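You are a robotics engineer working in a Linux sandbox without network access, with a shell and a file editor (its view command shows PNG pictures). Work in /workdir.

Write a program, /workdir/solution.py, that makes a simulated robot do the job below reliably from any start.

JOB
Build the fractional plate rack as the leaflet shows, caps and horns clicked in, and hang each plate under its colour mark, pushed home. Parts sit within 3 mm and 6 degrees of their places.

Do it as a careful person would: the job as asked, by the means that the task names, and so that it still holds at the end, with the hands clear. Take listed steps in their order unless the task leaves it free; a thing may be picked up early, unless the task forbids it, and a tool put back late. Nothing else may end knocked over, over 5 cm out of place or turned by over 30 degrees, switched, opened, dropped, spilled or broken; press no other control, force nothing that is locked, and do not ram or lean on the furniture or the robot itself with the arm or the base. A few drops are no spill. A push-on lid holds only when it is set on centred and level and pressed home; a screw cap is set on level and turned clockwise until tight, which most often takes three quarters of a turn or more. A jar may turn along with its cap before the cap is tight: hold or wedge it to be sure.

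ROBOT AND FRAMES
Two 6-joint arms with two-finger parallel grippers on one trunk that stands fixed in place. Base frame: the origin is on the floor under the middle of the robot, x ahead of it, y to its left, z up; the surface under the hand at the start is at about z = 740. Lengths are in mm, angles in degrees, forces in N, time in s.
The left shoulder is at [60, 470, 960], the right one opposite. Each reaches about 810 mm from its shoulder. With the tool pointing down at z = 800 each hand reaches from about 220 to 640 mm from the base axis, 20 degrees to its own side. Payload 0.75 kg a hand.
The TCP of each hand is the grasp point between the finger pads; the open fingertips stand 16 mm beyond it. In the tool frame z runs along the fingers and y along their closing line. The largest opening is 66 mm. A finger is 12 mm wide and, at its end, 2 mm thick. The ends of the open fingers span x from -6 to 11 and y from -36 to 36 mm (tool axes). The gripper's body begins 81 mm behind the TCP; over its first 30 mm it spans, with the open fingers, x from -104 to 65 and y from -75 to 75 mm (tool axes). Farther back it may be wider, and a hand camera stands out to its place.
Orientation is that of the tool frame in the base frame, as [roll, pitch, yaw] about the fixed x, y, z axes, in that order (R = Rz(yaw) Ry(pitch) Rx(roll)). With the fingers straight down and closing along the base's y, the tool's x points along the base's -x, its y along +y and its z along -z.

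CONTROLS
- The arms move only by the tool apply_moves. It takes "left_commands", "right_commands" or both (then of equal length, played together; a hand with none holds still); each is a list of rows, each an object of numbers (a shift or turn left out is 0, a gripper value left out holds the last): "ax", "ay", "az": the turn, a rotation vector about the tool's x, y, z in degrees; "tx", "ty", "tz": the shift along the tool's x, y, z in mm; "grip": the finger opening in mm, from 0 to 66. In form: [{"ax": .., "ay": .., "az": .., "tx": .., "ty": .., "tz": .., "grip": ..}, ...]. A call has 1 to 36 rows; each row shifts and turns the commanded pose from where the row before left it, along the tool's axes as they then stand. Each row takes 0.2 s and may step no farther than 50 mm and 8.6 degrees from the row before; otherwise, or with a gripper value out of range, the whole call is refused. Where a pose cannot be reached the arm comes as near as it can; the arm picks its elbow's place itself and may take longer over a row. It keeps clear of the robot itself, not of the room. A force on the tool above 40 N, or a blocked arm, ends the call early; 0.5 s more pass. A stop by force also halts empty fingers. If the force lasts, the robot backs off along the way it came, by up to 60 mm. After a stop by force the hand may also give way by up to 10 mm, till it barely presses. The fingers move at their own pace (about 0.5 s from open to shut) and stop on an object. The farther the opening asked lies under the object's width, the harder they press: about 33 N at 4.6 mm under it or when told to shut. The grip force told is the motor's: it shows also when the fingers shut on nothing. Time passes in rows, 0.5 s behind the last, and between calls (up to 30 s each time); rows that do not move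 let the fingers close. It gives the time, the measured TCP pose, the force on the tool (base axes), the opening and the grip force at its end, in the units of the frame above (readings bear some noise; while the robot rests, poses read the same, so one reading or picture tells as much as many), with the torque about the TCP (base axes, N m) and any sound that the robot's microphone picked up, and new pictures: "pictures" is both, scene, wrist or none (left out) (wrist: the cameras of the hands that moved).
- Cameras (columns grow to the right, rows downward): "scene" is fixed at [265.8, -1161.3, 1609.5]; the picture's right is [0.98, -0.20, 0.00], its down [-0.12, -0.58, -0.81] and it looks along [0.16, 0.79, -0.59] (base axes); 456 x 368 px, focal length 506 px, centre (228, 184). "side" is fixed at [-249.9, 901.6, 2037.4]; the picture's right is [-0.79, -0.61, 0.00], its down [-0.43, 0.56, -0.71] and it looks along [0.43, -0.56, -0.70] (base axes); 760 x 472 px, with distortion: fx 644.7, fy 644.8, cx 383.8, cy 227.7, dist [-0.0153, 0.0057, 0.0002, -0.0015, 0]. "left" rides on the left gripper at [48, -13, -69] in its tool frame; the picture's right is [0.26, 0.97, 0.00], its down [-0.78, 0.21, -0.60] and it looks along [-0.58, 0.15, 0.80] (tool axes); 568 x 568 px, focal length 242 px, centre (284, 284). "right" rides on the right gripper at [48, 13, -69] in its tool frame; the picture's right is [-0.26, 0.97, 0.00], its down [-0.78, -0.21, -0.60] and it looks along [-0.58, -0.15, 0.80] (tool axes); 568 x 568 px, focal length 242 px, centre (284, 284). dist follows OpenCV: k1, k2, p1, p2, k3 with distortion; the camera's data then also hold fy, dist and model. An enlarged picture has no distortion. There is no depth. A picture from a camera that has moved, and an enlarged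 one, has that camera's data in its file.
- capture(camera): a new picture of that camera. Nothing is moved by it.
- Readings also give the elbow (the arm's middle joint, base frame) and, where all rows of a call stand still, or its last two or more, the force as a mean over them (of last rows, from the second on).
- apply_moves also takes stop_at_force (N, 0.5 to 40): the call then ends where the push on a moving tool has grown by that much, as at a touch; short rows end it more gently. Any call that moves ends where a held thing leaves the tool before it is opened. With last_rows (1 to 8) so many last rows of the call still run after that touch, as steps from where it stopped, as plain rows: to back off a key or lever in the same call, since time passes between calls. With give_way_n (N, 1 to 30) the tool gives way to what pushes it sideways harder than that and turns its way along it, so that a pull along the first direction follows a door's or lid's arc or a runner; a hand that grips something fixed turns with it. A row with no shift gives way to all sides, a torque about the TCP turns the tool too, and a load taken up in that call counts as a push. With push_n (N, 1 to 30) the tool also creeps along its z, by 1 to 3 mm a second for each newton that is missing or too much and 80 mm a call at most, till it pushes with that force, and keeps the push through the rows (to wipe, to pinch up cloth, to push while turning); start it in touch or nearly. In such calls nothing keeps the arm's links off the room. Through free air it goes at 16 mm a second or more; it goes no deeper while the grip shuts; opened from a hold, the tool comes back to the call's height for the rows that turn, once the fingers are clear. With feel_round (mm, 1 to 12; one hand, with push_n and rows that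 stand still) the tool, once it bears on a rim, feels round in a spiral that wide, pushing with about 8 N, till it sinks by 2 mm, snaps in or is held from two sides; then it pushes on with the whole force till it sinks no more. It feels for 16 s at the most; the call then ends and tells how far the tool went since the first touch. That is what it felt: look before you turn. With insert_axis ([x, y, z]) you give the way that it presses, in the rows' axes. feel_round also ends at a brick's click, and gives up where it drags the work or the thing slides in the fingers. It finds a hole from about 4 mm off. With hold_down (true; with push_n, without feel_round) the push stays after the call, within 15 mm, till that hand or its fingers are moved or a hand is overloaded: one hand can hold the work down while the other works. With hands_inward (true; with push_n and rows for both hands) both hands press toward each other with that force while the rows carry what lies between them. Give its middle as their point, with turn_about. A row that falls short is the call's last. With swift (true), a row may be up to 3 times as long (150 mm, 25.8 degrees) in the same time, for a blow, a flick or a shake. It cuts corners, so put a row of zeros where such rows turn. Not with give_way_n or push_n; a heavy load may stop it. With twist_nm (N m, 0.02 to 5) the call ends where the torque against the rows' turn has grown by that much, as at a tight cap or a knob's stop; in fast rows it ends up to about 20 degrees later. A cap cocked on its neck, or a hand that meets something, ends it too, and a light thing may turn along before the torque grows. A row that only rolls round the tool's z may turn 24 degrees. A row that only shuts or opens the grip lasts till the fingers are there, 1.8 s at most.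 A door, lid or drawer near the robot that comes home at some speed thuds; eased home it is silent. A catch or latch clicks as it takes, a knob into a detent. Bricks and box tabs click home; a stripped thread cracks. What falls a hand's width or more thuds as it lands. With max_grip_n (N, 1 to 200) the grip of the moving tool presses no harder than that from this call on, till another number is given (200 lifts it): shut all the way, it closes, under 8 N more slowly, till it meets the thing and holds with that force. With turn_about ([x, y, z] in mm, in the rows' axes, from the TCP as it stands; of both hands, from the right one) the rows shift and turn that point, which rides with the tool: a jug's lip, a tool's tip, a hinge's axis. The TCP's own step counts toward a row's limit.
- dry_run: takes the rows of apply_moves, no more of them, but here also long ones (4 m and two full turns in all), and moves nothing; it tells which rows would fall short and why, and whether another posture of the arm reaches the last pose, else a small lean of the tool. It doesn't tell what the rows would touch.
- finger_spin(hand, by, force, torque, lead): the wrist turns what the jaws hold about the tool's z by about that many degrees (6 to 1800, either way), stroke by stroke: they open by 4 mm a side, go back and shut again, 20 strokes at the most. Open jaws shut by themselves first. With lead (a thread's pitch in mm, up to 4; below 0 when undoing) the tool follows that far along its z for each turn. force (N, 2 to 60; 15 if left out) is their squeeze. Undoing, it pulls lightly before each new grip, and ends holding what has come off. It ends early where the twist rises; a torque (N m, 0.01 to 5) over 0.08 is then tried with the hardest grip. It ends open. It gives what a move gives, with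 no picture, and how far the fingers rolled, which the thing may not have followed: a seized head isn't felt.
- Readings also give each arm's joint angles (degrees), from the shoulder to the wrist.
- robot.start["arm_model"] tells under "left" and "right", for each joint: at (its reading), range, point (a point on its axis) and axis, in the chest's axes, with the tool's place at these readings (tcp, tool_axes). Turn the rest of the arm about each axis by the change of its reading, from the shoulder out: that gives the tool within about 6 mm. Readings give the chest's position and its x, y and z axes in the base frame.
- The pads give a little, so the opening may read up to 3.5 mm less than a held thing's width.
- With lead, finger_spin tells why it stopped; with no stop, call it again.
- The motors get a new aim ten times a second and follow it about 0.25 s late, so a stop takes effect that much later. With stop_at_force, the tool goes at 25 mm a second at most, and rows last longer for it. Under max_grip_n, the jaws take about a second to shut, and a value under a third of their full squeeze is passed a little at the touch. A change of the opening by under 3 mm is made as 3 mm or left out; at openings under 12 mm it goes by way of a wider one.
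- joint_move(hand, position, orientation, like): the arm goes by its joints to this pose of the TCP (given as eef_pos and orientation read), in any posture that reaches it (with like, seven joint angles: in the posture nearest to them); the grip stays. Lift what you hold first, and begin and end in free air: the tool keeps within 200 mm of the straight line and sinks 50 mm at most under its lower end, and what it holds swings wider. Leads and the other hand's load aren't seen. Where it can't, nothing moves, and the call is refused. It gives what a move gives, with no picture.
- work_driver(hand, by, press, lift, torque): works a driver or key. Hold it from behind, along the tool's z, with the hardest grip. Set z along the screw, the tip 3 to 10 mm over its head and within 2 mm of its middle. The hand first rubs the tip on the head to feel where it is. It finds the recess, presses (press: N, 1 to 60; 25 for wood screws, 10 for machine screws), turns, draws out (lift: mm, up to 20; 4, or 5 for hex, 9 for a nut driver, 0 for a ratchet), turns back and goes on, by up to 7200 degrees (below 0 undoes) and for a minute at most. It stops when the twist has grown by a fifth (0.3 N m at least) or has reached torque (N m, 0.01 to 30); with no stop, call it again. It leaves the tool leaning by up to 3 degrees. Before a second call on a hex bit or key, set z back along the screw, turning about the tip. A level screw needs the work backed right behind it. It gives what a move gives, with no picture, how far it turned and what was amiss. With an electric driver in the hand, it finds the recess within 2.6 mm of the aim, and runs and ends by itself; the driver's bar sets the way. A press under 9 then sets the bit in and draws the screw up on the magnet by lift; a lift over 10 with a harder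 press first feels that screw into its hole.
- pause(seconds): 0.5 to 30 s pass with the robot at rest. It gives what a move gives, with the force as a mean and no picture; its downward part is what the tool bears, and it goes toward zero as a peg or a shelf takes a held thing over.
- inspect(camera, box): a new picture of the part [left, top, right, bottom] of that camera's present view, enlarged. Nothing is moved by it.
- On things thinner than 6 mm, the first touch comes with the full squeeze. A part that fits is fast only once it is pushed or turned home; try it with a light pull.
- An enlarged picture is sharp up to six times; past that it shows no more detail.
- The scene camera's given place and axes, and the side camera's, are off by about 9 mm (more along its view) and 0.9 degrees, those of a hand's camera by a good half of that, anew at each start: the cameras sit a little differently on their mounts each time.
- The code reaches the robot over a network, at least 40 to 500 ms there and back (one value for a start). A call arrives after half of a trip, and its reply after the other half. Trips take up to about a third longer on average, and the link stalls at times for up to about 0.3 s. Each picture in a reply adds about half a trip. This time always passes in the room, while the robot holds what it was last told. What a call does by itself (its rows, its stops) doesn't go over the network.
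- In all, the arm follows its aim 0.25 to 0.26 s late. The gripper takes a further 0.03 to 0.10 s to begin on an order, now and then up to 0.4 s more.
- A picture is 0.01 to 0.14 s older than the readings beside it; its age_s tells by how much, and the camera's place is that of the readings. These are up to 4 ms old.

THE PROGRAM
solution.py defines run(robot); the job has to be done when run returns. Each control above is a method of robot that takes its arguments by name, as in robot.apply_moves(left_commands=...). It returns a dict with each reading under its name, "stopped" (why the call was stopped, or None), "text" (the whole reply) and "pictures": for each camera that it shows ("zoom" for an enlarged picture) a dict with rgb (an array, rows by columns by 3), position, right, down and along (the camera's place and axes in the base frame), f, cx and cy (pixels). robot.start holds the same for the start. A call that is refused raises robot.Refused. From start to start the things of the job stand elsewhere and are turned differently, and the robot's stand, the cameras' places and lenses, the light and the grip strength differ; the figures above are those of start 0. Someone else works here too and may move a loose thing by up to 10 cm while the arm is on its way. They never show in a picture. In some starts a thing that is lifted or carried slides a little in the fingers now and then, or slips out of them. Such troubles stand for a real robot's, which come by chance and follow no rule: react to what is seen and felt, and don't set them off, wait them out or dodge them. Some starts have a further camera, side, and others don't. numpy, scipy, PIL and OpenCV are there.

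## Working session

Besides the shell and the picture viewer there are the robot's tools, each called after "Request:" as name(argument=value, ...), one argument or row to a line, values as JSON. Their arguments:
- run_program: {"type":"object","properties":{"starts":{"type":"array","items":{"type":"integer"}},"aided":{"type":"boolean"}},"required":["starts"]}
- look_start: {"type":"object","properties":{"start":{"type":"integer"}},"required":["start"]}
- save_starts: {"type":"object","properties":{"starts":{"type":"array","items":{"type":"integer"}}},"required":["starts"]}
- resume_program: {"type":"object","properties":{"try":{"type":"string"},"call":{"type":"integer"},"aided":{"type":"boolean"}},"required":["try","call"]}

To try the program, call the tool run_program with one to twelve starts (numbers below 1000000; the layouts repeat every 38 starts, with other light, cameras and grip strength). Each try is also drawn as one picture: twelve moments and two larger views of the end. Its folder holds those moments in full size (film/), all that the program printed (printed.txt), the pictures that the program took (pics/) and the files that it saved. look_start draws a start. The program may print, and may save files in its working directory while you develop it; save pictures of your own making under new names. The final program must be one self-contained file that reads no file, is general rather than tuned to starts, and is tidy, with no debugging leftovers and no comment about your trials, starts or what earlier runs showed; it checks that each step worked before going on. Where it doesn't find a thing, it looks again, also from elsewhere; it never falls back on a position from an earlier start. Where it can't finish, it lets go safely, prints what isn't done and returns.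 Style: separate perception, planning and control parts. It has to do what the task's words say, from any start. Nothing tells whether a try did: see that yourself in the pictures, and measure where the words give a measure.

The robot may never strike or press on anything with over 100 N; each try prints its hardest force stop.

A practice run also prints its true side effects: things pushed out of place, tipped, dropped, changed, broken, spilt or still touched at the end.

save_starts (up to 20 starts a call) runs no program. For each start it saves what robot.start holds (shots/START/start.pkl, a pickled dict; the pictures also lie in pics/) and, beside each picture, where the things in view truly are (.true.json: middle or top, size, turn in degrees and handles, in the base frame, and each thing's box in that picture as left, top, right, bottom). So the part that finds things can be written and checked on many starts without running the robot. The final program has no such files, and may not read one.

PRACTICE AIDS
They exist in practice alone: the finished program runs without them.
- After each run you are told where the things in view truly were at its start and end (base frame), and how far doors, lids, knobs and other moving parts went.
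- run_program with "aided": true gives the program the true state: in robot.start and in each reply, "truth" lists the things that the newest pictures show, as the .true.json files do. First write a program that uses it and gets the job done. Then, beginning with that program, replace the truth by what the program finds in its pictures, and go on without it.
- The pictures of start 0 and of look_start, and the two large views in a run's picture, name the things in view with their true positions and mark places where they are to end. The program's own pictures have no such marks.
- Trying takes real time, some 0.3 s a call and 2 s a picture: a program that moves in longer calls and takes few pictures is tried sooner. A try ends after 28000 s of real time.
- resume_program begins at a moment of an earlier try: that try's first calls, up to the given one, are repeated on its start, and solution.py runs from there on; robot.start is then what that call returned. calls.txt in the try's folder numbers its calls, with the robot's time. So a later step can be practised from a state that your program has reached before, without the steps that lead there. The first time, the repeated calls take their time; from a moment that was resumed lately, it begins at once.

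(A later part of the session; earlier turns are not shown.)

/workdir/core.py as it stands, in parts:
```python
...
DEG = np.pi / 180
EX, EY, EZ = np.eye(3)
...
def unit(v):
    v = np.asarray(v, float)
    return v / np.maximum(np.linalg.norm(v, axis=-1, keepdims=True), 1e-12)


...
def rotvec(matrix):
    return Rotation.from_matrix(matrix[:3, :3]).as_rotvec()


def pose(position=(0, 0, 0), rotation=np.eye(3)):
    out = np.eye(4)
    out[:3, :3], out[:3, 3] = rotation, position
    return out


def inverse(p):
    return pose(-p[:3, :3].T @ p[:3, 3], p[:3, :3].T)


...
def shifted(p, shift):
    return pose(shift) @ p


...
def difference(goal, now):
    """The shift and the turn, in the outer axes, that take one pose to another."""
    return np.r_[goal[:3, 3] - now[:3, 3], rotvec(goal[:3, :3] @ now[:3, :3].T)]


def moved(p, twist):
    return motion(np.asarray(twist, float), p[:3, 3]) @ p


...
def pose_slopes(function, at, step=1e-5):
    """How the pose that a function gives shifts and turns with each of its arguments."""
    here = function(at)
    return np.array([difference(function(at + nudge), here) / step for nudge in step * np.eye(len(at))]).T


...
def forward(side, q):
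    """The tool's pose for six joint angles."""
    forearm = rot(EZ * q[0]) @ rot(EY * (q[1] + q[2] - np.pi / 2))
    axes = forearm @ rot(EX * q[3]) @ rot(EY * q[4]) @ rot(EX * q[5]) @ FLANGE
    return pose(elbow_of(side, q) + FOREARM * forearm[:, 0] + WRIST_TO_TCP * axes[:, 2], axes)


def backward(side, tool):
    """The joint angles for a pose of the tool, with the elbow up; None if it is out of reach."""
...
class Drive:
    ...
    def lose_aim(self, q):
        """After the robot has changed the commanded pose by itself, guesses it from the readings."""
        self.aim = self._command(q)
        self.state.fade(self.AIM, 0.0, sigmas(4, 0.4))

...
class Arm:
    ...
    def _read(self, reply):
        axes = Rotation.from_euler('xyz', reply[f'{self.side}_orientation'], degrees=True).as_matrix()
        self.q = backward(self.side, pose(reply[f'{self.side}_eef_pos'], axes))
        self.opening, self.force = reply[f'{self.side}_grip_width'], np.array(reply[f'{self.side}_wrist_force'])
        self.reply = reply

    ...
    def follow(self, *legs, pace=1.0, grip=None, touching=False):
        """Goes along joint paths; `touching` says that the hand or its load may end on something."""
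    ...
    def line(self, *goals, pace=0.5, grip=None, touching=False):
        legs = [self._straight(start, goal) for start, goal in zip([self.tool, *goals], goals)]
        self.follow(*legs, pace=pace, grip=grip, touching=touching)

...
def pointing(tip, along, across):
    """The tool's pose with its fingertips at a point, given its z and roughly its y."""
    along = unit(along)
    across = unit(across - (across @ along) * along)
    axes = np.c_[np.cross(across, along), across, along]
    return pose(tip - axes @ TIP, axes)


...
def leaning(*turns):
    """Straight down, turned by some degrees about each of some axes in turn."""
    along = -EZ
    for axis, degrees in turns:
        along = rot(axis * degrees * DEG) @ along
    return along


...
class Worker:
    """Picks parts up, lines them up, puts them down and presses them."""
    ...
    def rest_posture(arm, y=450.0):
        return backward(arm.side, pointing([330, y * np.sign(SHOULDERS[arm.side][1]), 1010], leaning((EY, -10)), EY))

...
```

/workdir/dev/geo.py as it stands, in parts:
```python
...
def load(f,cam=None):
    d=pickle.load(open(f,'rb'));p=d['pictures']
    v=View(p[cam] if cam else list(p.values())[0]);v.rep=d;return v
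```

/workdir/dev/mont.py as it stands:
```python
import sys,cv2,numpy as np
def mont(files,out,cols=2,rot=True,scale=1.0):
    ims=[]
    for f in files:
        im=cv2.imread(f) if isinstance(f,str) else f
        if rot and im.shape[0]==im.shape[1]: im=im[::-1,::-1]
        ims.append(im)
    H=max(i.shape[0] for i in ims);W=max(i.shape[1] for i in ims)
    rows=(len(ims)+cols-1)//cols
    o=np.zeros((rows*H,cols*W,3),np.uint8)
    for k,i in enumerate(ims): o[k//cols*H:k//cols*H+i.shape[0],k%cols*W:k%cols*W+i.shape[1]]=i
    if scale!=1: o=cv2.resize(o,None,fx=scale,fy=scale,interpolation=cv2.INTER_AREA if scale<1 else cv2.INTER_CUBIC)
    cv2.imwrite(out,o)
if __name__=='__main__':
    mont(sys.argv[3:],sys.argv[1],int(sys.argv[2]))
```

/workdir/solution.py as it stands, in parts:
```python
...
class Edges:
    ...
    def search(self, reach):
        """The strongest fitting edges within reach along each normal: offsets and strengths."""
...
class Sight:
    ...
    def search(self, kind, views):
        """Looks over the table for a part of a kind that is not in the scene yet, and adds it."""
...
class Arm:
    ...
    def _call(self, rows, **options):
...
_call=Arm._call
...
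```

```bash
cd /workdir && cat > dev/lg <<'E'
#!/bin/bash
# lg run from_call to_call : compact log
d=$(ls -d /workdir/runs/$(printf %03d $1)_* | head -1); [ -n "$4" ] && d=/workdir/runs/$(printf %03d $1)_start$4
awk -v a=$2 -v b=$3 '{if(match($0,/^\[[0-9]+/)) n=substr($0,2,RLENGTH-1)+0; if(n>=a&&n<=b) print}' $d/printed.txt | grep -v 'bear .*\]$' | grep -v 'TEXT stops so far' | sed -E 's/ +/ /g; s/\[ /[/g; s/ \]/]/g; s/ dq\[[^]]*\]//; s/\| stops so far.*//; s/ sd\[[^]]*\]//; s/^\[([0-9]+) [0-9]+s\]/\1/' | cut -c1-230
E
chmod +x dev/lg; dev/lg 13 13 115
```

```text
13 r move 307 err [-2.1 0.9 -5.7 -0.1 0.9 -0.1] F[-14.4 -4.6 -0.6] g30.0
14 meas panel q0.87/363 d[0.6 0.3 1.2 0.2 -0.3 0.4] at [106.6 0.8 6.8] r[0.3 -0.4 0.3] err [1.3 0.5 0.8] yaw -90.0 tilt 90 
15 r move 33 err [1.4 0.6 -0.4 0. -0.3 0.1] F[-9.7 -4.9 1.6] g30.0
16 meas panel q0.85/500 d[0.3 -0. 1.3 -0.2 -0.1 -0.1] at [106.8 0.7 8.1] r[0.1 -0.4 0.2] err [1.4 0.7 2.1] yaw -90.0 tilt 90 
17 r move 31 err [-0.2 -0.1 -0.5 -0.1 0.2 0.1] F[-15.1 -8.1 0.4] g30.0
18 r grip 0 -> 11.7 32.6N
19 r move 31 err [-1.9 -1.6 -14. -1. 1. 0.2] F[3. 0.3 -8.1] g11.5
20 r move 138 err [-3. 1.6 -0.2 0.1 0.2 0.1] F[1.3 -0.5 2.5] g11.5
21 l move 349 err [3.2 -0.6 -5.7 0.9 -0.6 0.2] F[0.6 5.2 1.9] g66.0
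23 meas panel q0.78/661 d[-1.7 1.7 -1. 3.9 -3.9 -1.6] at [1.6 6.9 125.7] r[4.2 -3.8 -2.2] err [0.2 0.3 0.5] yaw -92.0 tilt 94 
24 r move 8 err [1.3 -2.1 -1.7 -0.2 -0.1 -0.4] F[0.7 1.2 1.] g11.5
25 r move 1 err [1.7 -0.9 -1. -0.1 0.2 -0.2] F[1.9 0.1 0.6] g11.5
26 r move 2 err [0.8 0.4 -0.8 -0.1 0. 0.2] F[1.3 0.4 0.4] g11.5
27 r move 3 err [-1.7 -0.3 -2.2 -0.2 0.4 0.] F[3.3 1.5 0.4] g11.5
28 r touch 12 err [-1.1 2.1 0.5 0.3 -0.2 0.4] F[12.6 9. -2.4] g11.5
29 r touch 21 err [0.2 -0. 2.6 0.4 -0.3 0.3] F[-6.2 -4.8 -1.1] g11.5
31 meas panel q0.81/608 d[-0.1 0.3 -0.3 -0.1 -0.2 -0.1] at [0.7 -0.6 89.6] r[0.2 -0.6 0.3] err [0.2 0.2 -0.4] yaw -90.0 tilt 91 
32 r touch 78 err [0.2 0.4 2. 0.3 -0.3 0.2] F[-2.3 -1.4 1.5] g11.5
33 r grip 20.0 -> 19.6 0.0N
34 r move 74 err [0.9 -0.2 4.7 0.2 -0.1 -0.] F[8.4 4.4 -2.5] g19.6
36 meas panel q0.75/703 d[-1.3 -1.3 0.2 -0.3 0.3 -0.2] at [-0.5 -0.4 12.3] r[-0. -0. 0.] err [-0.5 0.6 0.3] yaw -90.0 tilt 90 
36 === STEP 1 the left cap
36 plan cap 4.2 right w30.2 q[36 34 117 -70 44 135] z[0.5 -0.4 -0.8] q[42 57 45 34 56 -63] z[0. 0.6 -0.8]
36 plan cap none
37 r move 213 err [-0.4 2.3 0.6 0.5 -0.3 0.3] F[1.9 0.5 3.2] g48.6
38 meas cap q0.90/68 d[-0.8 0.2 0.1 -0.2 -0.3 0.2] at [-36.3 -232.4 11.1] r[-0.4 -0.2 48.6] err [-0.2 -0.4 0.6] yaw -42.0 tilt 0 
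39 r move 41 err [-0.1 -0.5 -0.1 0.1 0.3 -0.2] F[-4.2 -2.4 3.9] g48.6
40 meas cap q0.89/100 d[-0.1 0.1 0.1 -0.4 -0.5 0.2] at [-36.4 -232.3 11.1] r[-1. -0.4 48.9] err [-0.3 -0.3 0.6] yaw -42.0 tilt 0 
41 r move 13 err [-0.4 0.9 -0.4 -0. 0. 0.2] F[-4.3 -1.9 3.8] g48.6
42 r grip 0 -> 29.5 33.2N
43 r move 47 err [0.8 -0.2 1.6 0.3 -0.2 -0.1] F[4.2 4.1 -5.8] g29.5
44 r move 393 err [0.4 -2.7 -6.3 -0.9 0.3 -0.] F[-11.8 -11. 0.1] g29.5
45 l move 215 err [0.5 1.2 0.9 0.4 -0.2 -0.] F[2.8 -7.6 -1.1] g66.0
47 meas cap q0.78/233 d[-1.2 1.4 0.4 -2. 0.7 -1.1] at [-0.6 167.2 133.8] r[1. 4.4 179.1] err [0.3 0. 0.3] yaw 89.0 tilt 2 
48 r move 6 err [0.7 1.1 0.5 0.1 -0.1 -0.] F[1.5 2.5 2.2] g29.5
49 r move 5 err [-1.1 -1. -3.7 -0.2 0.6 0.] F[-10.5 -8.4 3.] g29.5
50 r move 6 err [1.4 -0.3 1.9 0. -0.3 0.1] F[-0.2 -1.2 3.5] g29.5
51 r move 2 err [1.1 0.2 0.2 0.1 -0.2 0.1] F[1.7 1.6 2.5] g29.5
52 r touch 12 err [0.3 0.9 2.8 0.3 -0.3 0.1] F[-9.5 -9.7 4.3] g29.5
53 TEXT heard: snap 
53 r push 28.0 moved [0.7 2.8 -3.5 2.5 -0.1 0.2] F[-4.6 -3.5 -0.4] g29.5
54 r push 1 moved [0.1 -0. -0.1 0. -0.1 0.] F[-6.2 -6.6 4.6] g29.5
55 r grip 38.2 -> 38.5 0.1N
56 r move 54 err [3.1 -2.2 0.1 0.2 -0.7 -0.9] F[12.9 10.3 -2.8] g38.5
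58 meas cap q0.82/218 d[-0.5 -4. 1.1 -3.1 0.8 -0.1] at [0.7 167.1 113.4] r[-0.6 -0.5 -179.7] err [0.6 0.1 -0.1] yaw 90.0 tilt 0 
58 === STEP 2 the right cap
58 plan cap 3.9 right w30.2 q[16 63 45 -11 62 -98] z[0.2 -0.1 -1.] q[30 27 91 -18 60 -53] z[0.2 -0.2 -1.]
59 r move 374 err [2.8 -2.8 1.4 1. 0. -0.6] F[-11.1 -3.5 1.2] g48.4
60 meas cap q0.86/67 d[-0.3 0.5 -0.2 0.1 0.3 0.7] at [176.9 -211.2 10.7] r[0.1 0.2 27.6] err [-0.2 -0.2 0.2] yaw -62.0 tilt 0 
61 r move 37 err [-0.5 2.8 -0.9 0.2 0.3 -0.] F[-16.8 -4.6 2.1] g48.4
62 r move 1 err [0.3 1.9 -0.1 0.3 -0.2 0.1] F[-9. -2.2 2.8] g48.4
63 meas cap q0.82/91 d[-0.4 0.4 -0.6 0. -0.1 -0.1] at [176.4 -210.8 10.2] r[0.1 0.1 27.4] err [-0.6 0.2 -0.3] yaw -62.0 tilt 0 
64 r move 14 err [-1.5 0.4 -0.4 0.1 0.2 0.2] F[-16.9 -5. 3.] g48.6
65 r move 2 err [0.4 0.5 -0. 0.2 0. 0.] F[-16.4 -4.2 2.5] g48.4
66 r grip 0 -> 30.0 33.3N
67 r move 40 err [-2. -0.7 -5.5 0.1 0.6 0.1] F[1.1 0.4 -6.1] g30.0
68 r move 201 err [-0.5 -1.8 1.4 0. -0.6 -0.] F[0.1 -0.8 3.3] g30.0
69 l move 218 err [-1.3 -0.5 -10.4 1.1 0.1 -0.2] F[-5.6 12.2 -2.2] g66.0
71 meas cap q0.88/221 d[1.7 -0.6 1. -1.8 -3.3 0.] at [-1.4 -169.5 140.9] r[-1.7 -3.6 0.1] err [-0.2 0.4 0.4] yaw -89.0 tilt 4 
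72 r move 13 err [-0.3 1. 0.4 -0. -0.2 -0.2] F[-8. -3.7 0.3] g30.0
73 r move 2 err [0.2 -0.7 -0.7 0.3 -0.2 -0.2] F[0.3 0.8 2.8] g30.0
74 r touch 12 err [0.8 0.4 2.1 0.1 -0.2 0.1] F[0.7 -0.2 6.4] g30.0
75 TEXT heard: snap 
75 r push 28.0 moved [0.3 0.2 -4.2 -0. -0.9 -0.1] F[-11.9 -5.2 31.2] g30.4
76 r push 1 moved [0.2 1.1 -9.8 -0. 0.5 0.1] F[-0.1 -0.2 3.8] g29.4
77 r grip 38.2 -> 38.4 0.0N
78 TEXT heard: pop 
78 r move 50 err [-0.8 -2.7 -1.5 -0. 0.6 -0.4] F[0.8 0. -4.5] g38.4
80 meas cap q0.42/175 d[-1.5 -0.8 4. -0.3 -2.3 0.7] at [-0.2 -166.1 104.5] r[-0.2 -2.8 0.8] err [1.4 1.8 -14.] yaw -89.0 tilt 0 BAD
80 press plan ('right', array([0., 0., -1.]), array([-0.7, -0.7, 0.]))
81 r move 16 err [-0.5 1.3 -1. 0.2 0.4 0.4] F[-9.3 -3.7 -0.6] g0.0
83 r move 13 err [0.4 -0.1 0.9 0.2 -0.1 -0.1] F[1. 1.3 2.4] g0.0
84 r touch 19 err [1.4 -0.7 4. 0. -0.2 -0.3] F[4.7 0.4 9.9] g0.0
85 TEXT heard: snap 
85 r push 28.0 moved [0.3 -0.4 -0.9 0.1 -0.9 -0.] F[-7.2 -4.8 30.8] g0.0
86 r push 1 moved [-2.8 -0.7 0.2 -0.5 1.2 0.] F[-6.5 -3.2 2.8] g0.0
87 r move 35 err [-0.2 3.1 0.9 0.3 -0.1 0.2] F[0.1 -0.1 -4.] g0.0
88 l move 69 err [-0.3 -0. -3.7 0.5 0.3 -0.1] F[-5.9 11.8 0.2] g66.0
90 meas cap q0.88/239 d[0.3 -0.1 1.2 -0.5 0.6 0.3] at [0.3 -167.1 113.7] r[-0.5 0.6 0.3] err [0.2 -0.1 0.2] yaw -89.0 tilt 0 
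90 === STEP 3 the horn under the orange mark
90 plan horn 2.9 right w47.0 q[15 38 91 -12 33 22] z[0.3 -0. -0.9] q[51 44 74 -8 37 58] z[0.3 0.3 -0.9]
90 plan horn 3.0 right w47.0 q[9 37 94 -26 34 26] z[0.3 -0.2 -0.9] q[51 44 74 -8 37 58] z[0.3 0.3 -0.9]
90 plan horn 3.0 right w47.0 q[-10 38 93 22 34 -26] z[0.3 0.2 -0.9] q[51 44 74 -8 37 58] z[0.3 0.3 -0.9]
91 r move 116 err [-2.8 1.9 -3.4 0.1 0.6 0.] F[-1.4 0.1 2.2] g65.2
92 meas horn q0.92/104 d[-0. -0.1 -0.2 0. 0.3 -0.] at [85.1 -241. 27.3] r[-0. 0.3 -0.] 
93 r move 34 err [0.7 1.5 2.2 0.5 0.1 -0.3] F[-9. -2.2 3.1] g65.2
94 meas horn q0.93/137 d[-0. -0.1 -0.2 0. 0.1 0.] at [85.1 -241.1 27.] r[-0. 0.4 0.] 
95 r move 37 err [1.5 0.8 -0.6 0.2 -0. 0.] F[-8. -1.1 3.] g65.2
96 r grip 0 -> 46.9 32.8N
97 r move 57 err [-1.5 -1.2 -2.7 -0.1 0.4 0.1] F[-0.1 0.8 -6.9] g46.9
98 l move 608 err [1.5 -0.8 0.7 -0.4 -0.3 0.] F[5.5 -1.7 2.4] g66.0
99 r move 381 err [-0.7 0.7 -1.4 -0.7 -0.4 -0.1] F[-7. -8.9 1.] g46.9
100 TEXT left hand out of reach, approached as far as the arm can: row 17 (row 17: the arm would meet the robot's body; short by 11.0 mm and 2.0 degrees) 
100 l move 421 err [27.4 24.6 8.2 0.2 2.3 6.2] F[-0.8 7.4 2.4] g66.0
102 meas horn q0.63/404 d[1.2 0.5 -0.9 0. -0. 0.3] at [-62.5 113.5 67.5] r[19.3 -0.2 0.4] 
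103 r move 17 err [2.3 -2.3 -1.6 -0.5 -0.3 -0.2] F[-8.8 -8.8 0.1] g46.9
104 r move 3 err [-0.6 -1.9 -1.8 -0.1 -0. -0.3] F[-7.6 -7.4 0.6] g46.9
105 r move 3 err [1.1 0.3 -0.5 0.1 -0.1 -0.1] F[-8. -8. 0.] g46.9
106 r touch 14 err [-1. -0.3 -1.1 0. -0. 0.] F[-8. -9.9 1.2] g46.9
107 r push 28.0 moved [2.4 3.5 -2.4 -1.9 2.3 1.1] F[3.9 4.3 3.9] g46.9
108 r push 1 moved [0.2 0.2 0.4 -0.2 0.4 -0.1] F[-1.6 -0.1 4.6] g46.9
109 r grip 55.0 -> 54.9 0.0N
110 r move 71 err [0.7 0.5 -0.1 0.8 -0.6 -0.1] F[9.3 8.4 -2.7] g54.9
112 meas horn q0.12/269 d[1.3 0.5 -1.3 0. 0.2 0.5] at [-30.2 115.7 64.7] r[17.3 3.1 1.1] BAD
112 press plan ('left', array([1. , 0.1, -0.2]), array([-0. , 0.9, 0.5]))
113 r move 455 err [-2.9 0.9 -1. 1.4 -1.1 -0.2] F[6. 2.3 1.7] g54.9
114 l move 150 err [16.2 23.2 -0.2 0.2 1.6 3.] F[-3.8 9.7 5.3] g0.0
```

```bash
cd /workdir && ls runs/013_start0 | tr '\n' ' '; sed -n '52,56p;75,78p;106,111p' runs/013_start0/calls.txt | cut -c1-260; python3 - <<'E'
import cv2,numpy as np
R='runs/013_start0/'
cv2.imwrite('tmp/a.png',np.vstack([cv2.imread(R+f) for f in('d102_horn.jpg','d112_horn.jpg')]))
E
```

```text
bad080.pkl bad112.pkl bad126.pkl calls.txt d014_panel.jpg d016_panel.jpg d023_panel.jpg d031_panel.jpg d036_panel.jpg d038_cap.jpg d040_cap.jpg d047_cap.jpg d058_cap.jpg d060_cap.jpg d063_cap.jpg d071_cap.jpg d080_cap.jpg d090_cap.jpg d092_horn.jpg d094_horn.jpg d102_horn.jpg d112_horn.jpg d126_horn.jpg film film.png pics printed.txt solution.py state00.pkl state01.pkl state02.pkl state03.pkl state04.pkl 52 103.2 s apply_moves
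53 107.3 s apply_moves
54 111.3 s apply_moves
55 113.1 s apply_moves
56 115.2 s apply_moves
75 152.3 s apply_moves
76 156.3 s apply_moves
77 157.8 s apply_moves
78 159.8 s apply_moves
106 225.6 s apply_moves
107 227.7 s apply_moves
108 231.7 s apply_moves
109 233.6 s apply_moves
110 235.8 s apply_moves
111 236.3 s capture
```

View /workdir/tmp/a.png

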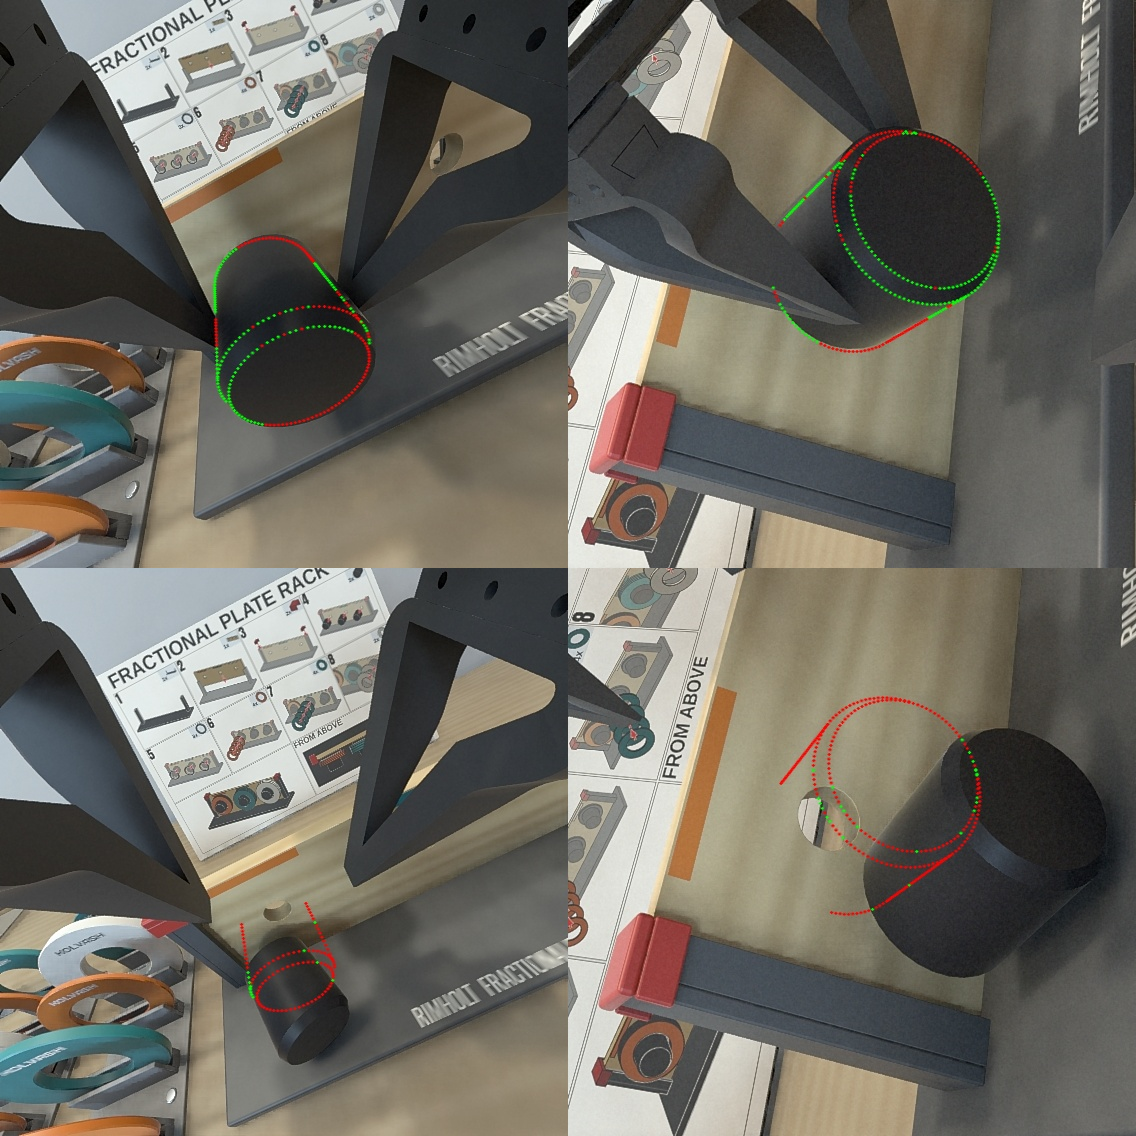

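View /workdir/runs/013_start0/film.png

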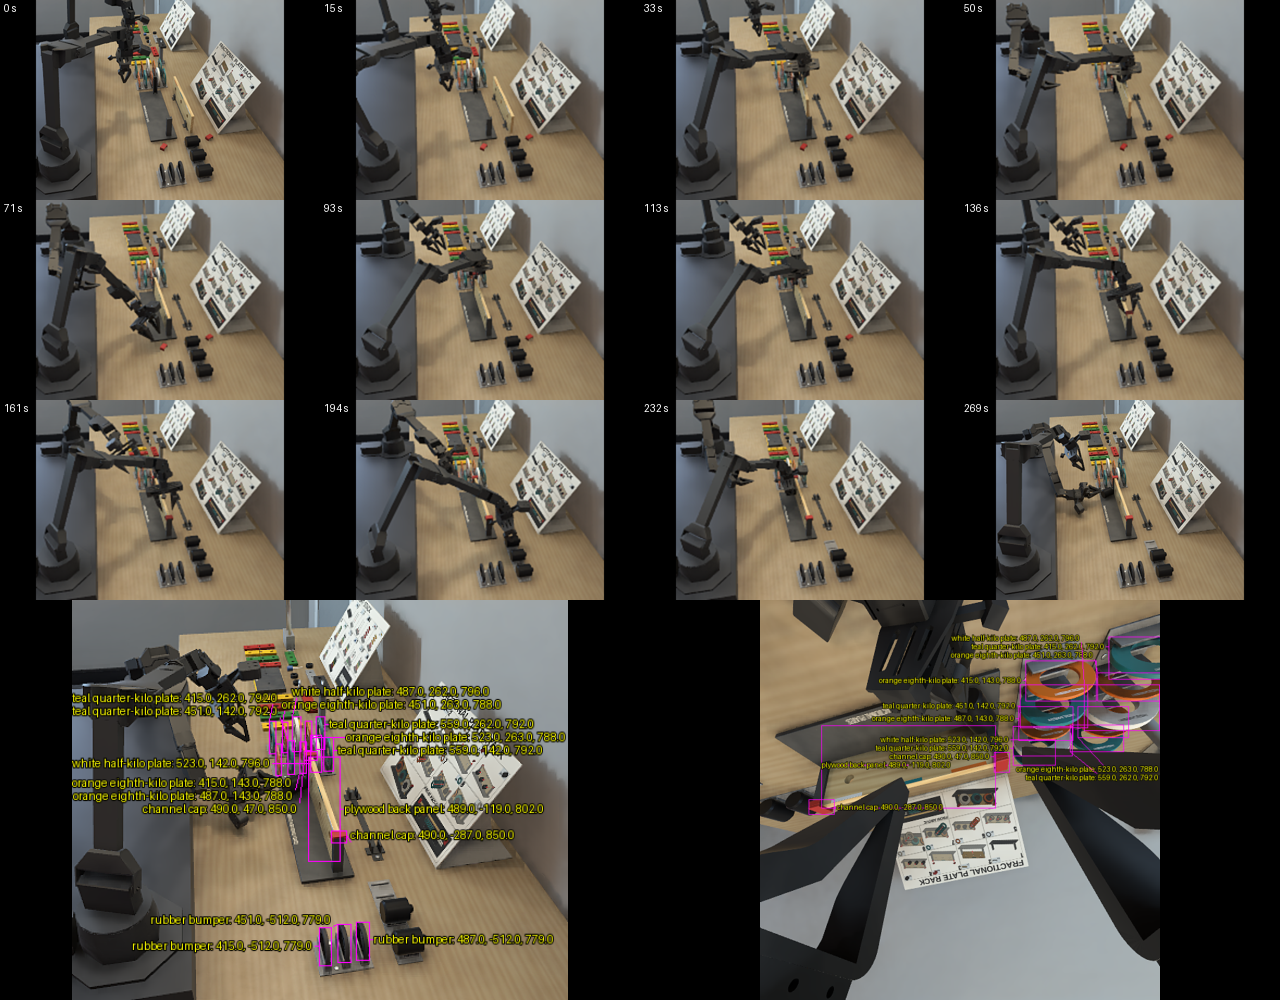

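```bash
cd /workdir && cat core.py > solution.py && cat >> solution.py <<'E'
import pickle,re
def run(robot):
    w=Worker(robot);L,R=w.arms['left'],w.arms['right']
    R.follow([R.q,w.rest_posture(R)]);L.follow([L.q,w.rest_posture(L)])
    def rowsof(a,poses):
        out=[]
        for p in poses:
            st=inverse(a)@p;a=p;out.append(dict(zip(('tx','ty','tz','ax','ay','az'),np.r_[st[:3,3],rotvec(st)/DEG].tolist())))
        return out
    res=[]
    for z in (830,900,1000,1100):
      for x in (60,120,160,200,240):
        ax=pointing([0,0,0],unit([1,-.2,-.5]),EY)[:3,:3]
        ys=np.r_[np.linspace(270,-60,34)]
        P=[pose(np.array([x,y,z])+200*ax[:,2],ax) for y in ys]
        mid=[forward('left',q) for q in np.linspace(L.q,backward('left',P[0]),3)[1:-1]]
        t=robot.dry_run(left_commands=rowsof(L.drive.aim,mid+P))['text']
        res.append((x,z,t));
        m=re.findall(r'row (\d+): ([^;]*);',t)
        print(x,z,[(int(ys[max(int(k)-2,0)]),why[-22:]) for k,why in m[:2]])
    print(res[7][2][:900])
    log=[]
    def tcp(r,h): return pose(r[h+'_eef_pos'],Rotation.from_euler('xyz',r[h+'_orientation'],degrees=True).as_matrix())
    for tip,along in (([330,-420,740],leaning()),([350,-150,740],leaning((EY,-35))),([650,-560,740],leaning((EY,-20),(EX,25)))):
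        T=pointing(np.array(tip,float),along,EY)
        R.follow([R.q,backward('right',shifted(T,150*EZ))],grip=0);R.line(shifted(T,25*EZ));R.line(shifted(T,-10*EZ),pace=.2,touching=True)
        a0=R.drive.aim
        for d in [(0,0,0),(0,0,-5),(0,0,-10),(6,0,-10),(-6,0,-10),(0,6,-10),(0,-6,-10),(0,0,-10),(0,0,-15),(0,0,-20),(8,0,-18),(-8,0,-18),(0,8,-18),(0,-8,-18),(0,0,-10),(0,0,0)]:
            a=shifted(a0,d);r=robot.apply_moves(right_commands=rowsof(R.drive.aim,[moved(R.drive.aim,difference(a,R.drive.aim)*k/4) for k in(1,2,3,4,4,4)]));R.drive.aim=a;R._read(r)
            if r['stopped']: print(r['text'][r['text'].find('stopped'):]);R.drive.lose_aim(R.q);break
            log.append((tip,a,tcp(r,'right'),r['right_wrist_force'],r['right_torque']))
        R.line(shifted(T,150*EZ))
    pickle.dump((res,log),open('log.pkl','wb'))
E
./py - <<'E'
import json,glob
for s in (2,5,6,7,8,11,12,13):
    T=set()
    for f in glob.glob(f'/workdir/shots/{s}/**/*.true.json',recursive=True):
        j=json.load(open(f))
        for t in (j if isinstance(j,list) else j.get('things',j)):
            if 'cap' in t['name']: T.add(tuple(round(x) for x in t['centre']))
    print(s,T)
E
```

```text
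2 {(484, -283, 747), (327, -202, 747)}
5 {(502, -493, 747), (246, -277, 747)}
6 {(686, -204, 747), (535, -505, 747)}
7 {(371, -237, 747), (307, -9, 747)}
8 {(224, -320, 747), (695, -432, 747)}
11 {(476, -273, 747), (281, -261, 747)}
12 {(323, 15, 747), (494, -514, 747)}
13 {(351, -435, 747), (209, -268, 747)}
```

Request:
run_program(
  starts=[2],
  aided=true,
)

```text
start 2: the program crashed; ended at 21 s after 25 calls; force stops 1, the hardest at 42 N; side effects: none; picture: runs/014_start2/film.png
truly, at the start (base frame, mm): plywood back panel middle [595.0, -20.0, 796.0], turned -90.0 degrees; rubber bumper middle [415.0, -412.0, 779.0], turned -90.0 degrees; orange eighth-kilo plate middle [415.0, 243.0, 788.0], turned -90.0 degrees; orange eighth-kilo plate middle [487.0, 243.0, 788.0], turned -90.0 degrees; orange eighth-kilo plate middle [451.0, 363.0, 788.0], turned -90.0 degrees; orange eighth-kilo plate middle [523.0, 363.0, 788.0], turned -90.0 degrees; rubber bumper middle [451.0, -412.0, 779.0], turned -90.0 degrees; teal quarter-kilo plate middle [451.0, 242.0, 792.0], turned -90.0 degrees; teal quarter-kilo plate middle [559.0, 242.0, 792.0], turned -90.0 degrees; teal quarter-kilo plate middle [415.0, 362.0, 792.0], turned -90.0 degrees; teal quarter-kilo plate middle [559.0, 362.0, 792.0], turned -90.0 degrees; rubber bumper middle [487.0, -411.0, 779.0], turned -90.0 degrees; white half-kilo plate middle [523.0, 242.0, 796.0], turned -90.0 degrees; white half-kilo plate middle [487.0, 362.0, 796.0], turned -90.0 degrees; channel cap middle [327.0, -202.0, 747.0], turned 48.0 degrees; channel cap middle [484.0, -283.0, 747.0], turned 16.0 degrees
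truly, at the end (base frame, mm): plywood back panel middle [595.0, -20.0, 796.0], turned -90.0 degrees; rubber bumper middle [415.0, -412.0, 779.0], turned -90.0 degrees; orange eighth-kilo plate middle [415.0, 243.0, 788.0], turned -90.0 degrees; orange eighth-kilo plate middle [487.0, 243.0, 788.0], turned -90.0 degrees; orange eighth-kilo plate middle [451.0, 363.0, 788.0], turned -90.0 degrees; orange eighth-kilo plate middle [523.0, 363.0, 788.0], turned -90.0 degrees; rubber bumper middle [451.0, -412.0, 779.0], turned -90.0 degrees; teal quarter-kilo plate middle [451.0, 242.0, 792.0], turned -90.0 degrees; teal quarter-kilo plate middle [559.0, 242.0, 792.0], turned -90.0 degrees; teal quarter-kilo plate middle [415.0, 362.0, 792.0], turned -90.0 degrees; teal quarter-kilo plate middle [559.0, 362.0, 792.0], turned -90.0 degrees; rubber bumper middle [487.0, -411.0, 779.0], turned -90.0 degrees; white half-kilo plate middle [523.0, 242.0, 796.0], turned -90.0 degrees; white half-kilo plate middle [487.0, 362.0, 796.0], turned -90.0 degrees; channel cap middle [327.0, -202.0, 747.0], turned 48.0 degrees; channel cap middle [484.0, -283.0, 747.0], turned 16.0 degrees
60 830 [(270, " meet the robot's body")]
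120 830 [(270, " meet the robot's body")]
160 830 [(270, " meet the robot's body")]
200 830 [(270, " meet the robot's body")]
240 830 [(270, '(1 is at the shoulder)')]
60 900 [(270, " meet the robot's body")]
120 900 [(270, " meet the robot's body")]
160 900 [(270, '(1 is at the shoulder)')]
200 900 []
240 900 []
60 1000 []
120 1000 []
160 1000 []
200 1000 []
240 1000 []
60 1100 []
120 1100 []
160 1100 []
200 1100 []
240 1100 []
left hand would fall short: row 2, 3 (row 2: joint 6 at its end (1 is at the shoulder); short by 7.0 mm and 2.0 degrees; another posture of the arm reaches the last pose)
Traceback (most recent call last):
  File "solution.py", line 1793, in run
    R.follow([R.q,backward('right',shifted(T,150*EZ))],grip=0);R.line(shifted(T,25*EZ));R.line(shifted(T,-10*EZ),pace=.2,touching=True)
                                                                                        ~~~~~~^^^^^^^^^^^^^^^^^^^^^^^^^^^^^^^^^^^^^^^^^
  File "solution.py", line 1083, in line
    self.follow(*legs, pace=pace, grip=grip, touching=touching)
    ~~~~~~~~~~~^^^^^^^^^^^^^^^^^^^^^^^^^^^^^^^^^^^^^^^^^^^^^^^^
  File "solution.py", line 1077, in follow
    raise Trouble(f'the {self.side} arm {self.reply["stopped"]}')
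<run_path>.Trouble: the right arm stopped in row 7 (right hand): the force on the tool passed its limit at 42 N (the readings are from after the stop); the commanded pose is now the measured one
```

```bash
cd /workdir && python3 - <<'E'
s=open('solution.py').read()
a=s.index("    for z in (830,900");b=s.index("    log=[]\n    def tcp")
s=s[:a]+'''    for y in (250,0):
     for x in (120,170,220,260):
      for spin in (0,180):
        ax=pointing([0,0,0],unit([1,-.2,-.3]),EY*(1 if spin else -1))[:3,:3]
        zs=np.linspace(980,760,23)
        P=[pose(np.array([x,y,z])+200*ax[:,2],ax) for z in zs]
        mid=[forward('left',q) for q in np.linspace(L.q,backward('left',P[0]),13)[1:-1]]
        t=robot.dry_run(left_commands=rowsof(L.drive.aim,mid+P))['text']
        m=re.search(r'short: row ([^(]*)\\((.*?);',t)
        print(y,x,spin,ax[:,0].round(1),m and (int(zs[max(int(m[1].split(',')[0].split()[0])-12,0)]),m[1][:14],m[2][-24:]))
'''+s[b:]
a=s.index("R.line(shifted(T,-10*EZ),pace=.2");b=s.index("            a=shifted(a0,d)")
s=s[:a]+'''R._call(rowsof(R.drive.aim,[shifted(R.drive.aim,-3*k*EZ) for k in range(1,16)]),stop_at_force=12)
        a0=R.drive.aim=forward('right',R.q);print(R.reply['stopped'])
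        for d in np.array([(0,0,0),(0,0,-3),(0,0,-6),(4,0,-6),(-4,0,-6),(0,4,-6),(0,-4,-6),(0,0,-6),(0,0,-9),(6,0,-8),(-6,0,-8),(0,6,-8),(0,-6,-8),(0,0,-11),(0,0,-4),(0,0,0)])*(1 if tip[1]==-420 else 1.6 if tip[1]==-150 else 2.2):
'''+s[b:]
s=s.replace("        R.line(shifted(T,150*EZ))","        R.line(shifted(T,150*EZ));pickle.dump((res,log),open('log.pkl','wb'))")
open('solution.py','w').write(s)
E
```

```text
(no output)
```

Request:
run_program(
  starts=[2],
  aided=true,
)

```text
start 2: the program ran to its end; ended at 131 s after 70 calls; force stops 2, the hardest at 40 N; side effects: none; picture: runs/015_start2/film.png
truly, at the start (base frame, mm): plywood back panel middle [595.0, -20.0, 796.0], turned -90.0 degrees; rubber bumper middle [415.0, -412.0, 779.0], turned -90.0 degrees; orange eighth-kilo plate middle [415.0, 243.0, 788.0], turned -90.0 degrees; orange eighth-kilo plate middle [487.0, 243.0, 788.0], turned -90.0 degrees; orange eighth-kilo plate middle [451.0, 363.0, 788.0], turned -90.0 degrees; orange eighth-kilo plate middle [523.0, 363.0, 788.0], turned -90.0 degrees; rubber bumper middle [451.0, -412.0, 779.0], turned -90.0 degrees; teal quarter-kilo plate middle [451.0, 242.0, 792.0], turned -90.0 degrees; teal quarter-kilo plate middle [559.0, 242.0, 792.0], turned -90.0 degrees; teal quarter-kilo plate middle [415.0, 362.0, 792.0], turned -90.0 degrees; teal quarter-kilo plate middle [559.0, 362.0, 792.0], turned -90.0 degrees; rubber bumper middle [487.0, -411.0, 779.0], turned -90.0 degrees; white half-kilo plate middle [523.0, 242.0, 796.0], turned -90.0 degrees; white half-kilo plate middle [487.0, 362.0, 796.0], turned -90.0 degrees; channel cap middle [327.0, -202.0, 747.0], turned 48.0 degrees; channel cap middle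 [484.0, -283.0, 747.0], turned 16.0 degrees
truly, at the end (base frame, mm): plywood back panel middle [595.0, -20.0, 796.0], turned -90.0 degrees; rubber bumper middle [415.0, -412.0, 779.0], turned -90.0 degrees; orange eighth-kilo plate middle [415.0, 243.0, 788.0], turned -90.0 degrees; orange eighth-kilo plate middle [487.0, 243.0, 788.0], turned -90.0 degrees; orange eighth-kilo plate middle [451.0, 363.0, 788.0], turned -90.0 degrees; orange eighth-kilo plate middle [523.0, 363.0, 788.0], turned -90.0 degrees; rubber bumper middle [451.0, -412.0, 779.0], turned -90.0 degrees; teal quarter-kilo plate middle [451.0, 242.0, 792.0], turned -90.0 degrees; teal quarter-kilo plate middle [559.0, 242.0, 792.0], turned -90.0 degrees; teal quarter-kilo plate middle [415.0, 362.0, 792.0], turned -90.0 degrees; teal quarter-kilo plate middle [559.0, 362.0, 792.0], turned -90.0 degrees; rubber bumper middle [487.0, -411.0, 779.0], turned -90.0 degrees; white half-kilo plate middle [523.0, 242.0, 796.0], turned -90.0 degrees; white half-kilo plate middle [487.0, 362.0, 796.0], turned -90.0 degrees; channel cap middle [327.0, -202.0, 747.0], turned 48.0 degrees; channel cap middle [484.0, -283.0, 747.0], turned 16.0 degrees
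250 120 0 [0.3 0.  1. ] (960, '14, 15, 16, 17', "ld meet the robot's body")
250 120 180 [-0.3 -0.  -1. ] (890, '21, 22, 23, 24', 'd (1 is at the shoulder)')
250 170 0 [0.3 0.  1. ] (850, '25, 26, 27, 28', "ld meet the robot's body")
250 170 180 [-0.3 -0.  -1. ] (880, '22, 23, 24, 25', 'd (1 is at the shoulder)')
250 220 0 [0.3 0.  1. ] None
250 220 180 [-0.3 -0.  -1. ] (860, '24, 25, 26, 27', 'd (1 is at the shoulder)')
250 260 0 [0.3 0.  1. ] None
250 260 180 [-0.3 -0.  -1. ] (830, '27, 28, 29, 30', 'd (1 is at the shoulder)')
0 120 0 [0.3 0.  1. ] (960, '14, 15, 16, 17', "ld meet the robot's body")
0 120 180 [-0.3 -0.  -1. ] (880, '22, 23, 24, 25', "ld meet the robot's body")
0 170 0 [0.3 0.  1. ] (860, '24, 25, 26, 27', "ld meet the robot's body")
0 170 180 [-0.3 -0.  -1. ] (860, '24, 25, 26, 27', "ld meet the robot's body")
0 220 0 [0.3 0.  1. ] (770, '33, 34 ', 'd (1 is at the shoulder)')
0 220 180 [-0.3 -0.  -1. ] (770, '33, 34 ', 'd (1 is at the shoulder)')
0 260 0 [0.3 0.  1. ] (780, '32, 33, 34 ', 'd (1 is at the shoulder)')
0 260 180 [-0.3 -0.  -1. ] (780, '32, 33, 34 ', 'd (1 is at the shoulder)')
stopped in row 11 (right hand): the force on the tool changed by as much as was asked; the commanded pose now lies on the row's line, as far along as the tool got
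stopped in row 6 (right hand): the force on the tool passed its limit at 40 N (the readings are from after the stop); the commanded pose is now the measured one
stopped in row 9 (right hand): the force on the tool changed by as much as was asked; the commanded pose now lies on the row's line, as far along as the tool got
stopped in row 2 (right hand): the force on the tool passed its limit at 40 N (the readings are from after the stop); the commanded pose is now the measured one
stopped in row 12 (right hand): the force on the tool changed by as much as was asked; the commanded pose now lies on the row's line, as far along as the tool got
```

```bash
cd /workdir && cat > tmp/k.py <<'E'
from g import *
res,log=pickle.load(open('runs/015_start2/log.pkl','rb'))
for tip,a,t,F,M in log:
    q=backward('right',t);c=backward('right',a);J=pose_slopes(lambda j:forward('right',j),q)
    print(tip[1],'cmd-q',(a[:3,3]-t[:3,3]).round(1),'dq',((c-q)/DEG),'F',F,'tau',-(J.T@np.r_[np.array(F)/1000,0,0,0]).round(1),M)
E
./py tmp/k.py | sed -E 's/ +/ /g'
```

```text
-420 cmd-q [ 0. 0. -0.] dq [-0. 0. 0. -0. -0. -0.] F [-2.0, 0.4, 1.3] tau [-0.2 -0. -0.7 -0.1 -0.4 -0. ] [0.05, -0.02, -0.01]
-420 cmd-q [-0.1 0. -3. ] dq [ 0. 0.61 0.01 0.02 -0.62 0.09] F [-2.4, -0.9, 8.7] tau [ 0.1 1.9 -0.1 0. -0.5 -0. ] [0.01, 0.24, 0.0]
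-420 cmd-q [-0.2 0.2 -5.9] dq [ 0.03 1.24 -0.07 0.07 -1.07 0.07] F [-4.8, -1.8, 22.3] tau [ 0.2 5.2 0.5 0.1 -1. -0. ] [-0.03, 0.43, 0.04]
-420 cmd-q [ 3.6 0.3 -5.8] dq [-0.12 1.46 -0.64 0.17 -1.04 -0.17] F [-13.8, -2.6, 25.5] tau [ 0. 4.2 -3.3 0. -2.9 -0. ] [0.04, 0.08, 0.0]
-420 cmd-q [-4.1 0.1 -5.9] dq [ 0.12 0.98 0.53 0.19 -1.12 0.05] F [-0.8, 0.1, 20.5] tau [-0.1 5.6 2.3 -0. -0.2 -0. ] [-0.04, 0.48, 0.09]
-420 cmd-q [-0.2 4.1 -5.9] dq [ 0.72 1.37 -0.36 0.38 -0.73 0.18] F [-10.5, -5.5, 21.7] tau [ 1. 3.7 -2.5 0.3 -2.3 -0. ] [0.02, 0.04, 0.1]
-420 cmd-q [-0.1 -4. -5.9] dq [-0.84 1.25 -0.08 0.13 -0.87 -0.66] F [-6.1, 3.1, 20.6] tau [-1.2 4.6 0.1 -0.4 -1.1 -0. ] [-0.01, 0.21, -0.07]
-420 cmd-q [-0.2 0.1 -5.8] dq [-0.01 1.29 -0.21 0.14 -0.78 0.06] F [-6.8, -1.6, 21.7] tau [ 0.1 4.6 -0.5 0. -1.4 -0. ] [0.02, 0.16, 0.11]
-420 cmd-q [-0.3 0.2 -8.8] dq [ 0.01 1.9 -0.23 0.15 -1.38 0.07] F [-11.9, -4.2, 33.1] tau [ 0.5 6.7 -1.6 0.2 -2.5 -0. ] [-0.02, 0.33, 0.11]
-420 cmd-q [ 5.2 0.2 -7.7] dq [-0.17 1.93 -0.85 0.1 -1.49 -0.07] F [-17.9, -2.2, 32.0] tau [-0.3 5.3 -4.4 -0.1 -3.7 -0. ] [0.04, 0.06, -0.02]
-420 cmd-q [-6. -0.4 -7.7] dq [ 0.1 1.36 0.55 0.16 -1. 0.15] F [-0.6, -1.0, 25.9] tau [ 0.2 7.1 3. 0.1 -0.1 -0. ] [-0.08, 0.48, 0.16]
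-420 cmd-q [-0.4 6. -7.6] dq [ 1.04 1.73 -0.4 0.62 -1.07 0.17] F [-12.9, -8.2, 30.3] tau [ 1.6 5.6 -2.8 0.5 -2.8 -0. ] [0.01, 0.07, 0.17]
-420 cmd-q [-0.2 -6.2 -7.6] dq [-1.2 1.53 0.06 -0.13 -1.37 -0.79] F [-7.7, 3.4, 29.7] tau [-1.3 6.9 0.5 -0.4 -1.4 -0. ] [0.0, 0.55, -0.16]
-150 cmd-q [-0.1 0.1 0. ] dq [ 0.08 0.02 0.1 -0.51 0.05 0.32] F [-1.0, -2.3, 0.3] tau [ 0.3 -0.4 -1. -0.2 -0.3 -0. ] [-0.01, -0.04, -0.05]
-150 cmd-q [-0.2 -0.8 -4.7] dq [ 0.04 0.79 -0.11 -0.72 0.01 0.5 ] F [-4.0, -5.2, 9.9] tau [ 0.2 2.8 -0.7 -0.1 -1.1 -0. ] [-0.02, 0.21, 0.04]
-150 cmd-q [-0.2 -1.2 -9.5] dq [-0.17 1.47 -0.23 -1.13 -0.54 0.88] F [-10.2, -9.2, 21.3] tau [-0.6 6.3 -1.1 -0.2 -2. -0. ] [-0.09, 0.39, 0.05]
-150 cmd-q [ 6.1 -1.4 -9.6] dq [-1.07 1.74 -0.86 -1.21 -0.89 0.51] F [-16.9, -17.2, 24.7] tau [-0.5 5.7 -4.7 -1. -2.9 -0. ] [-0.1, 0.31, 0.02]
-150 cmd-q [-6.5 -1.4 -9.8] dq [ 0.54 1.13 0.42 -0.59 -0.58 0.68] F [-2.8, -4.2, 15.5] tau [ 0.3 5.4 1.1 0.3 -1.5 -0. ] [-0.11, 0.19, 0.04]
-150 cmd-q [-0.4 4.9 -9.7] dq [ 0.1 1.78 -1.02 -0.79 -0.88 0.31] F [-13.9, -19.3, 25.5] tau [ 1.1 5.9 -4.7 -0.9 -3.7 -0. ] [-0.02, 0.32, 0.14]
-150 cmd-q [ 0. -7.9 -9.8] dq [-0.77 1.02 0.64 -0.89 -0.82 0.81] F [-4.8, -1.1, 16.6] tau [-1.2 6.3 2.1 0.5 -0.9 -0. ] [-0.28, 0.07, -0.14]
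-150 cmd-q [-0.2 -1.4 -9.7] dq [-0.23 1.48 -0.32 -0.65 -0.58 0.38] F [-10.2, -13.1, 20.1] tau [ 0.5 5.1 -2.8 -0.5 -2.6 0. ] [0.04, 0.22, 0.05]
-150 cmd-q [ -0.3 -1.5 -14.5] dq [-0.39 2.17 -0.4 -1.39 -1.13 1.11] F [-15.4, -16.5, 33.3] tau [-0.2 9.5 -2.3 -0.4 -3.6 -0. ] [-0.18, 0.44, 0.15]
-560 cmd-q [ 0.1 -0.1 -0.2] dq [ 0. 0.01 0.01 0.01 -0.08 0.06] F [6.9, -3.0, 0.2] tau [ 1.1 1.7 2.4 -0.3 1.4 -0. ] [0.07, 0.04, 0.05]
-560 cmd-q [ 0.3 -0.1 -6.9] dq [-0.02 0.79 -0.09 0.47 -0.7 -0.42] F [-12.5, 3.3, 4.8] tau [-0.7 0.1 -2.6 0.3 -2.4 -0. ] [0.01, -0.08, -0.06]
-560 cmd-q [ 0. 0.5 -12.9] dq [ 0.11 1.36 -0.06 0.47 -1.34 -0.79] F [-18.9, 4.6, 13.1] tau [-0.9 3.6 -2.2 0. -3.5 -0. ] [-0.03, 0.05, -0.1]
-560 cmd-q [ 1.7 4.5 -12.2] dq [ 0.57 1.23 0.03 0.38 -1.69 -0.35] F [-22.8, 4.0, 13.8] tau [-0.1 3.4 -2.8 0.3 -4.1 -0. ] [0.02, 0.0, 0.0]
-560 cmd-q [-10.5 2.6 -13.5] dq [-0. 0.41 1.72 -0.29 -0.24 -0.61] F [16.5, -5.3, 3.2] tau [ 1.5 5.5 6.5 -1.2 3.2 -0. ] [0.09, 0.08, -0.03]
-560 cmd-q [ -1.9 11.8 -13.2] dq [ 1.09 1.2 0.21 0.12 -0.59 -0.08] F [-13.3, 1.4, 8.3] tau [ 0.5 2.2 -1.6 0.3 -2.2 -0. ] [0.03, -0.14, -0.04]
-560 cmd-q [ -2. -5. -12.7] dq [-0.4 1.24 0. 0.02 -1.14 -0.55] F [-16.8, 5.6, 12.0] tau [-1.6 3.4 -1.9 -0.2 -3.3 -0. ] [0.02, -0.01, -0.08]
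-560 cmd-q [ -2.1 3.9 -12.4] dq [ 0.47 0.72 1.02 0.18 -1.76 -0.37] F [3.1, -4.4, 10.3] tau [ 2.3 7. 4.5 -0.7 1. -0. ] [0.18, 0.3, 0.2]
-560 cmd-q [ -2.2 4. -18.9] dq [ 0.47 1.54 0.71 0.41 -2.11 -0.85] F [-10.4, -0.5, 15.2] tau [ 1.3 6.9 1.5 -0.4 -1.5 -0. ] [0.2, 0.43, 0.2]
-560 cmd-q [ 2.4 9. -16.4] dq [ 1.04 1.72 -0.18 0.31 -1.96 -0.35] F [-25.7, 5.0, 18.5] tau [-0.3 5.6 -2.1 -0. -4.6 -0. ] [-0.05, 0.06, -0.03]
-560 cmd-q [-12.8 5.3 -17.9] dq [ 0.17 0.77 1.85 -0.38 -0.11 -0.79] F [18.5, -5.5, 3.9] tau [ 1.4 6.3 7.4 -1.5 3.5 -0. ] [0.14, 0.05, 0.03]
-560 cmd-q [ -0.3 19.7 -17.2] dq [ 1.89 1.59 0.32 0.43 -1.28 -0.41] F [-20.0, 1.8, 15.6] tau [ 1. 5.1 -1.5 0.2 -3.2 -0. ] [0.0, 0.0, -0.04]
-560 cmd-q [ -0.5 -5.8 -16.6] dq [-0.35 1.84 -0.45 -0.04 -1.64 -0.85] F [-21.6, 6.8, 18.0] tau [-1.8 5.8 -1.7 -0.4 -4.2 -0. ] [0.0, 0.1, -0.21]
-560 cmd-q [ -0.8 7.6 -22.8] dq [ 0.98 1.93 0.63 0.2 -2.82 -0.83] F [-7.0, -3.5, 19.9] tau [ 2.8 10.5 4.3 -0.8 -0.7 -0. ] [0.38, 0.6, 0.22]
-560 cmd-q [-0.4 6.7 -8.4] dq [ 0.76 0.47 0.68 -0. -1.31 -0.1 ] F [6.1, -5.6, 6.1] tau [ 2.7 5.2 4.2 -0.5 1.6 -0. ] [0.17, 0.18, 0.16]
-560 cmd-q [-0.3 6.3 -0.1] dq [ 0.63 -0.45 0.93 0.1 -0.65 -0.23] F [8.4, -4.3, -1.1] tau [ 1.7 1.3 2.6 -0.2 1.8 -0. ] [0.12, -0.02, 0.04]
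```

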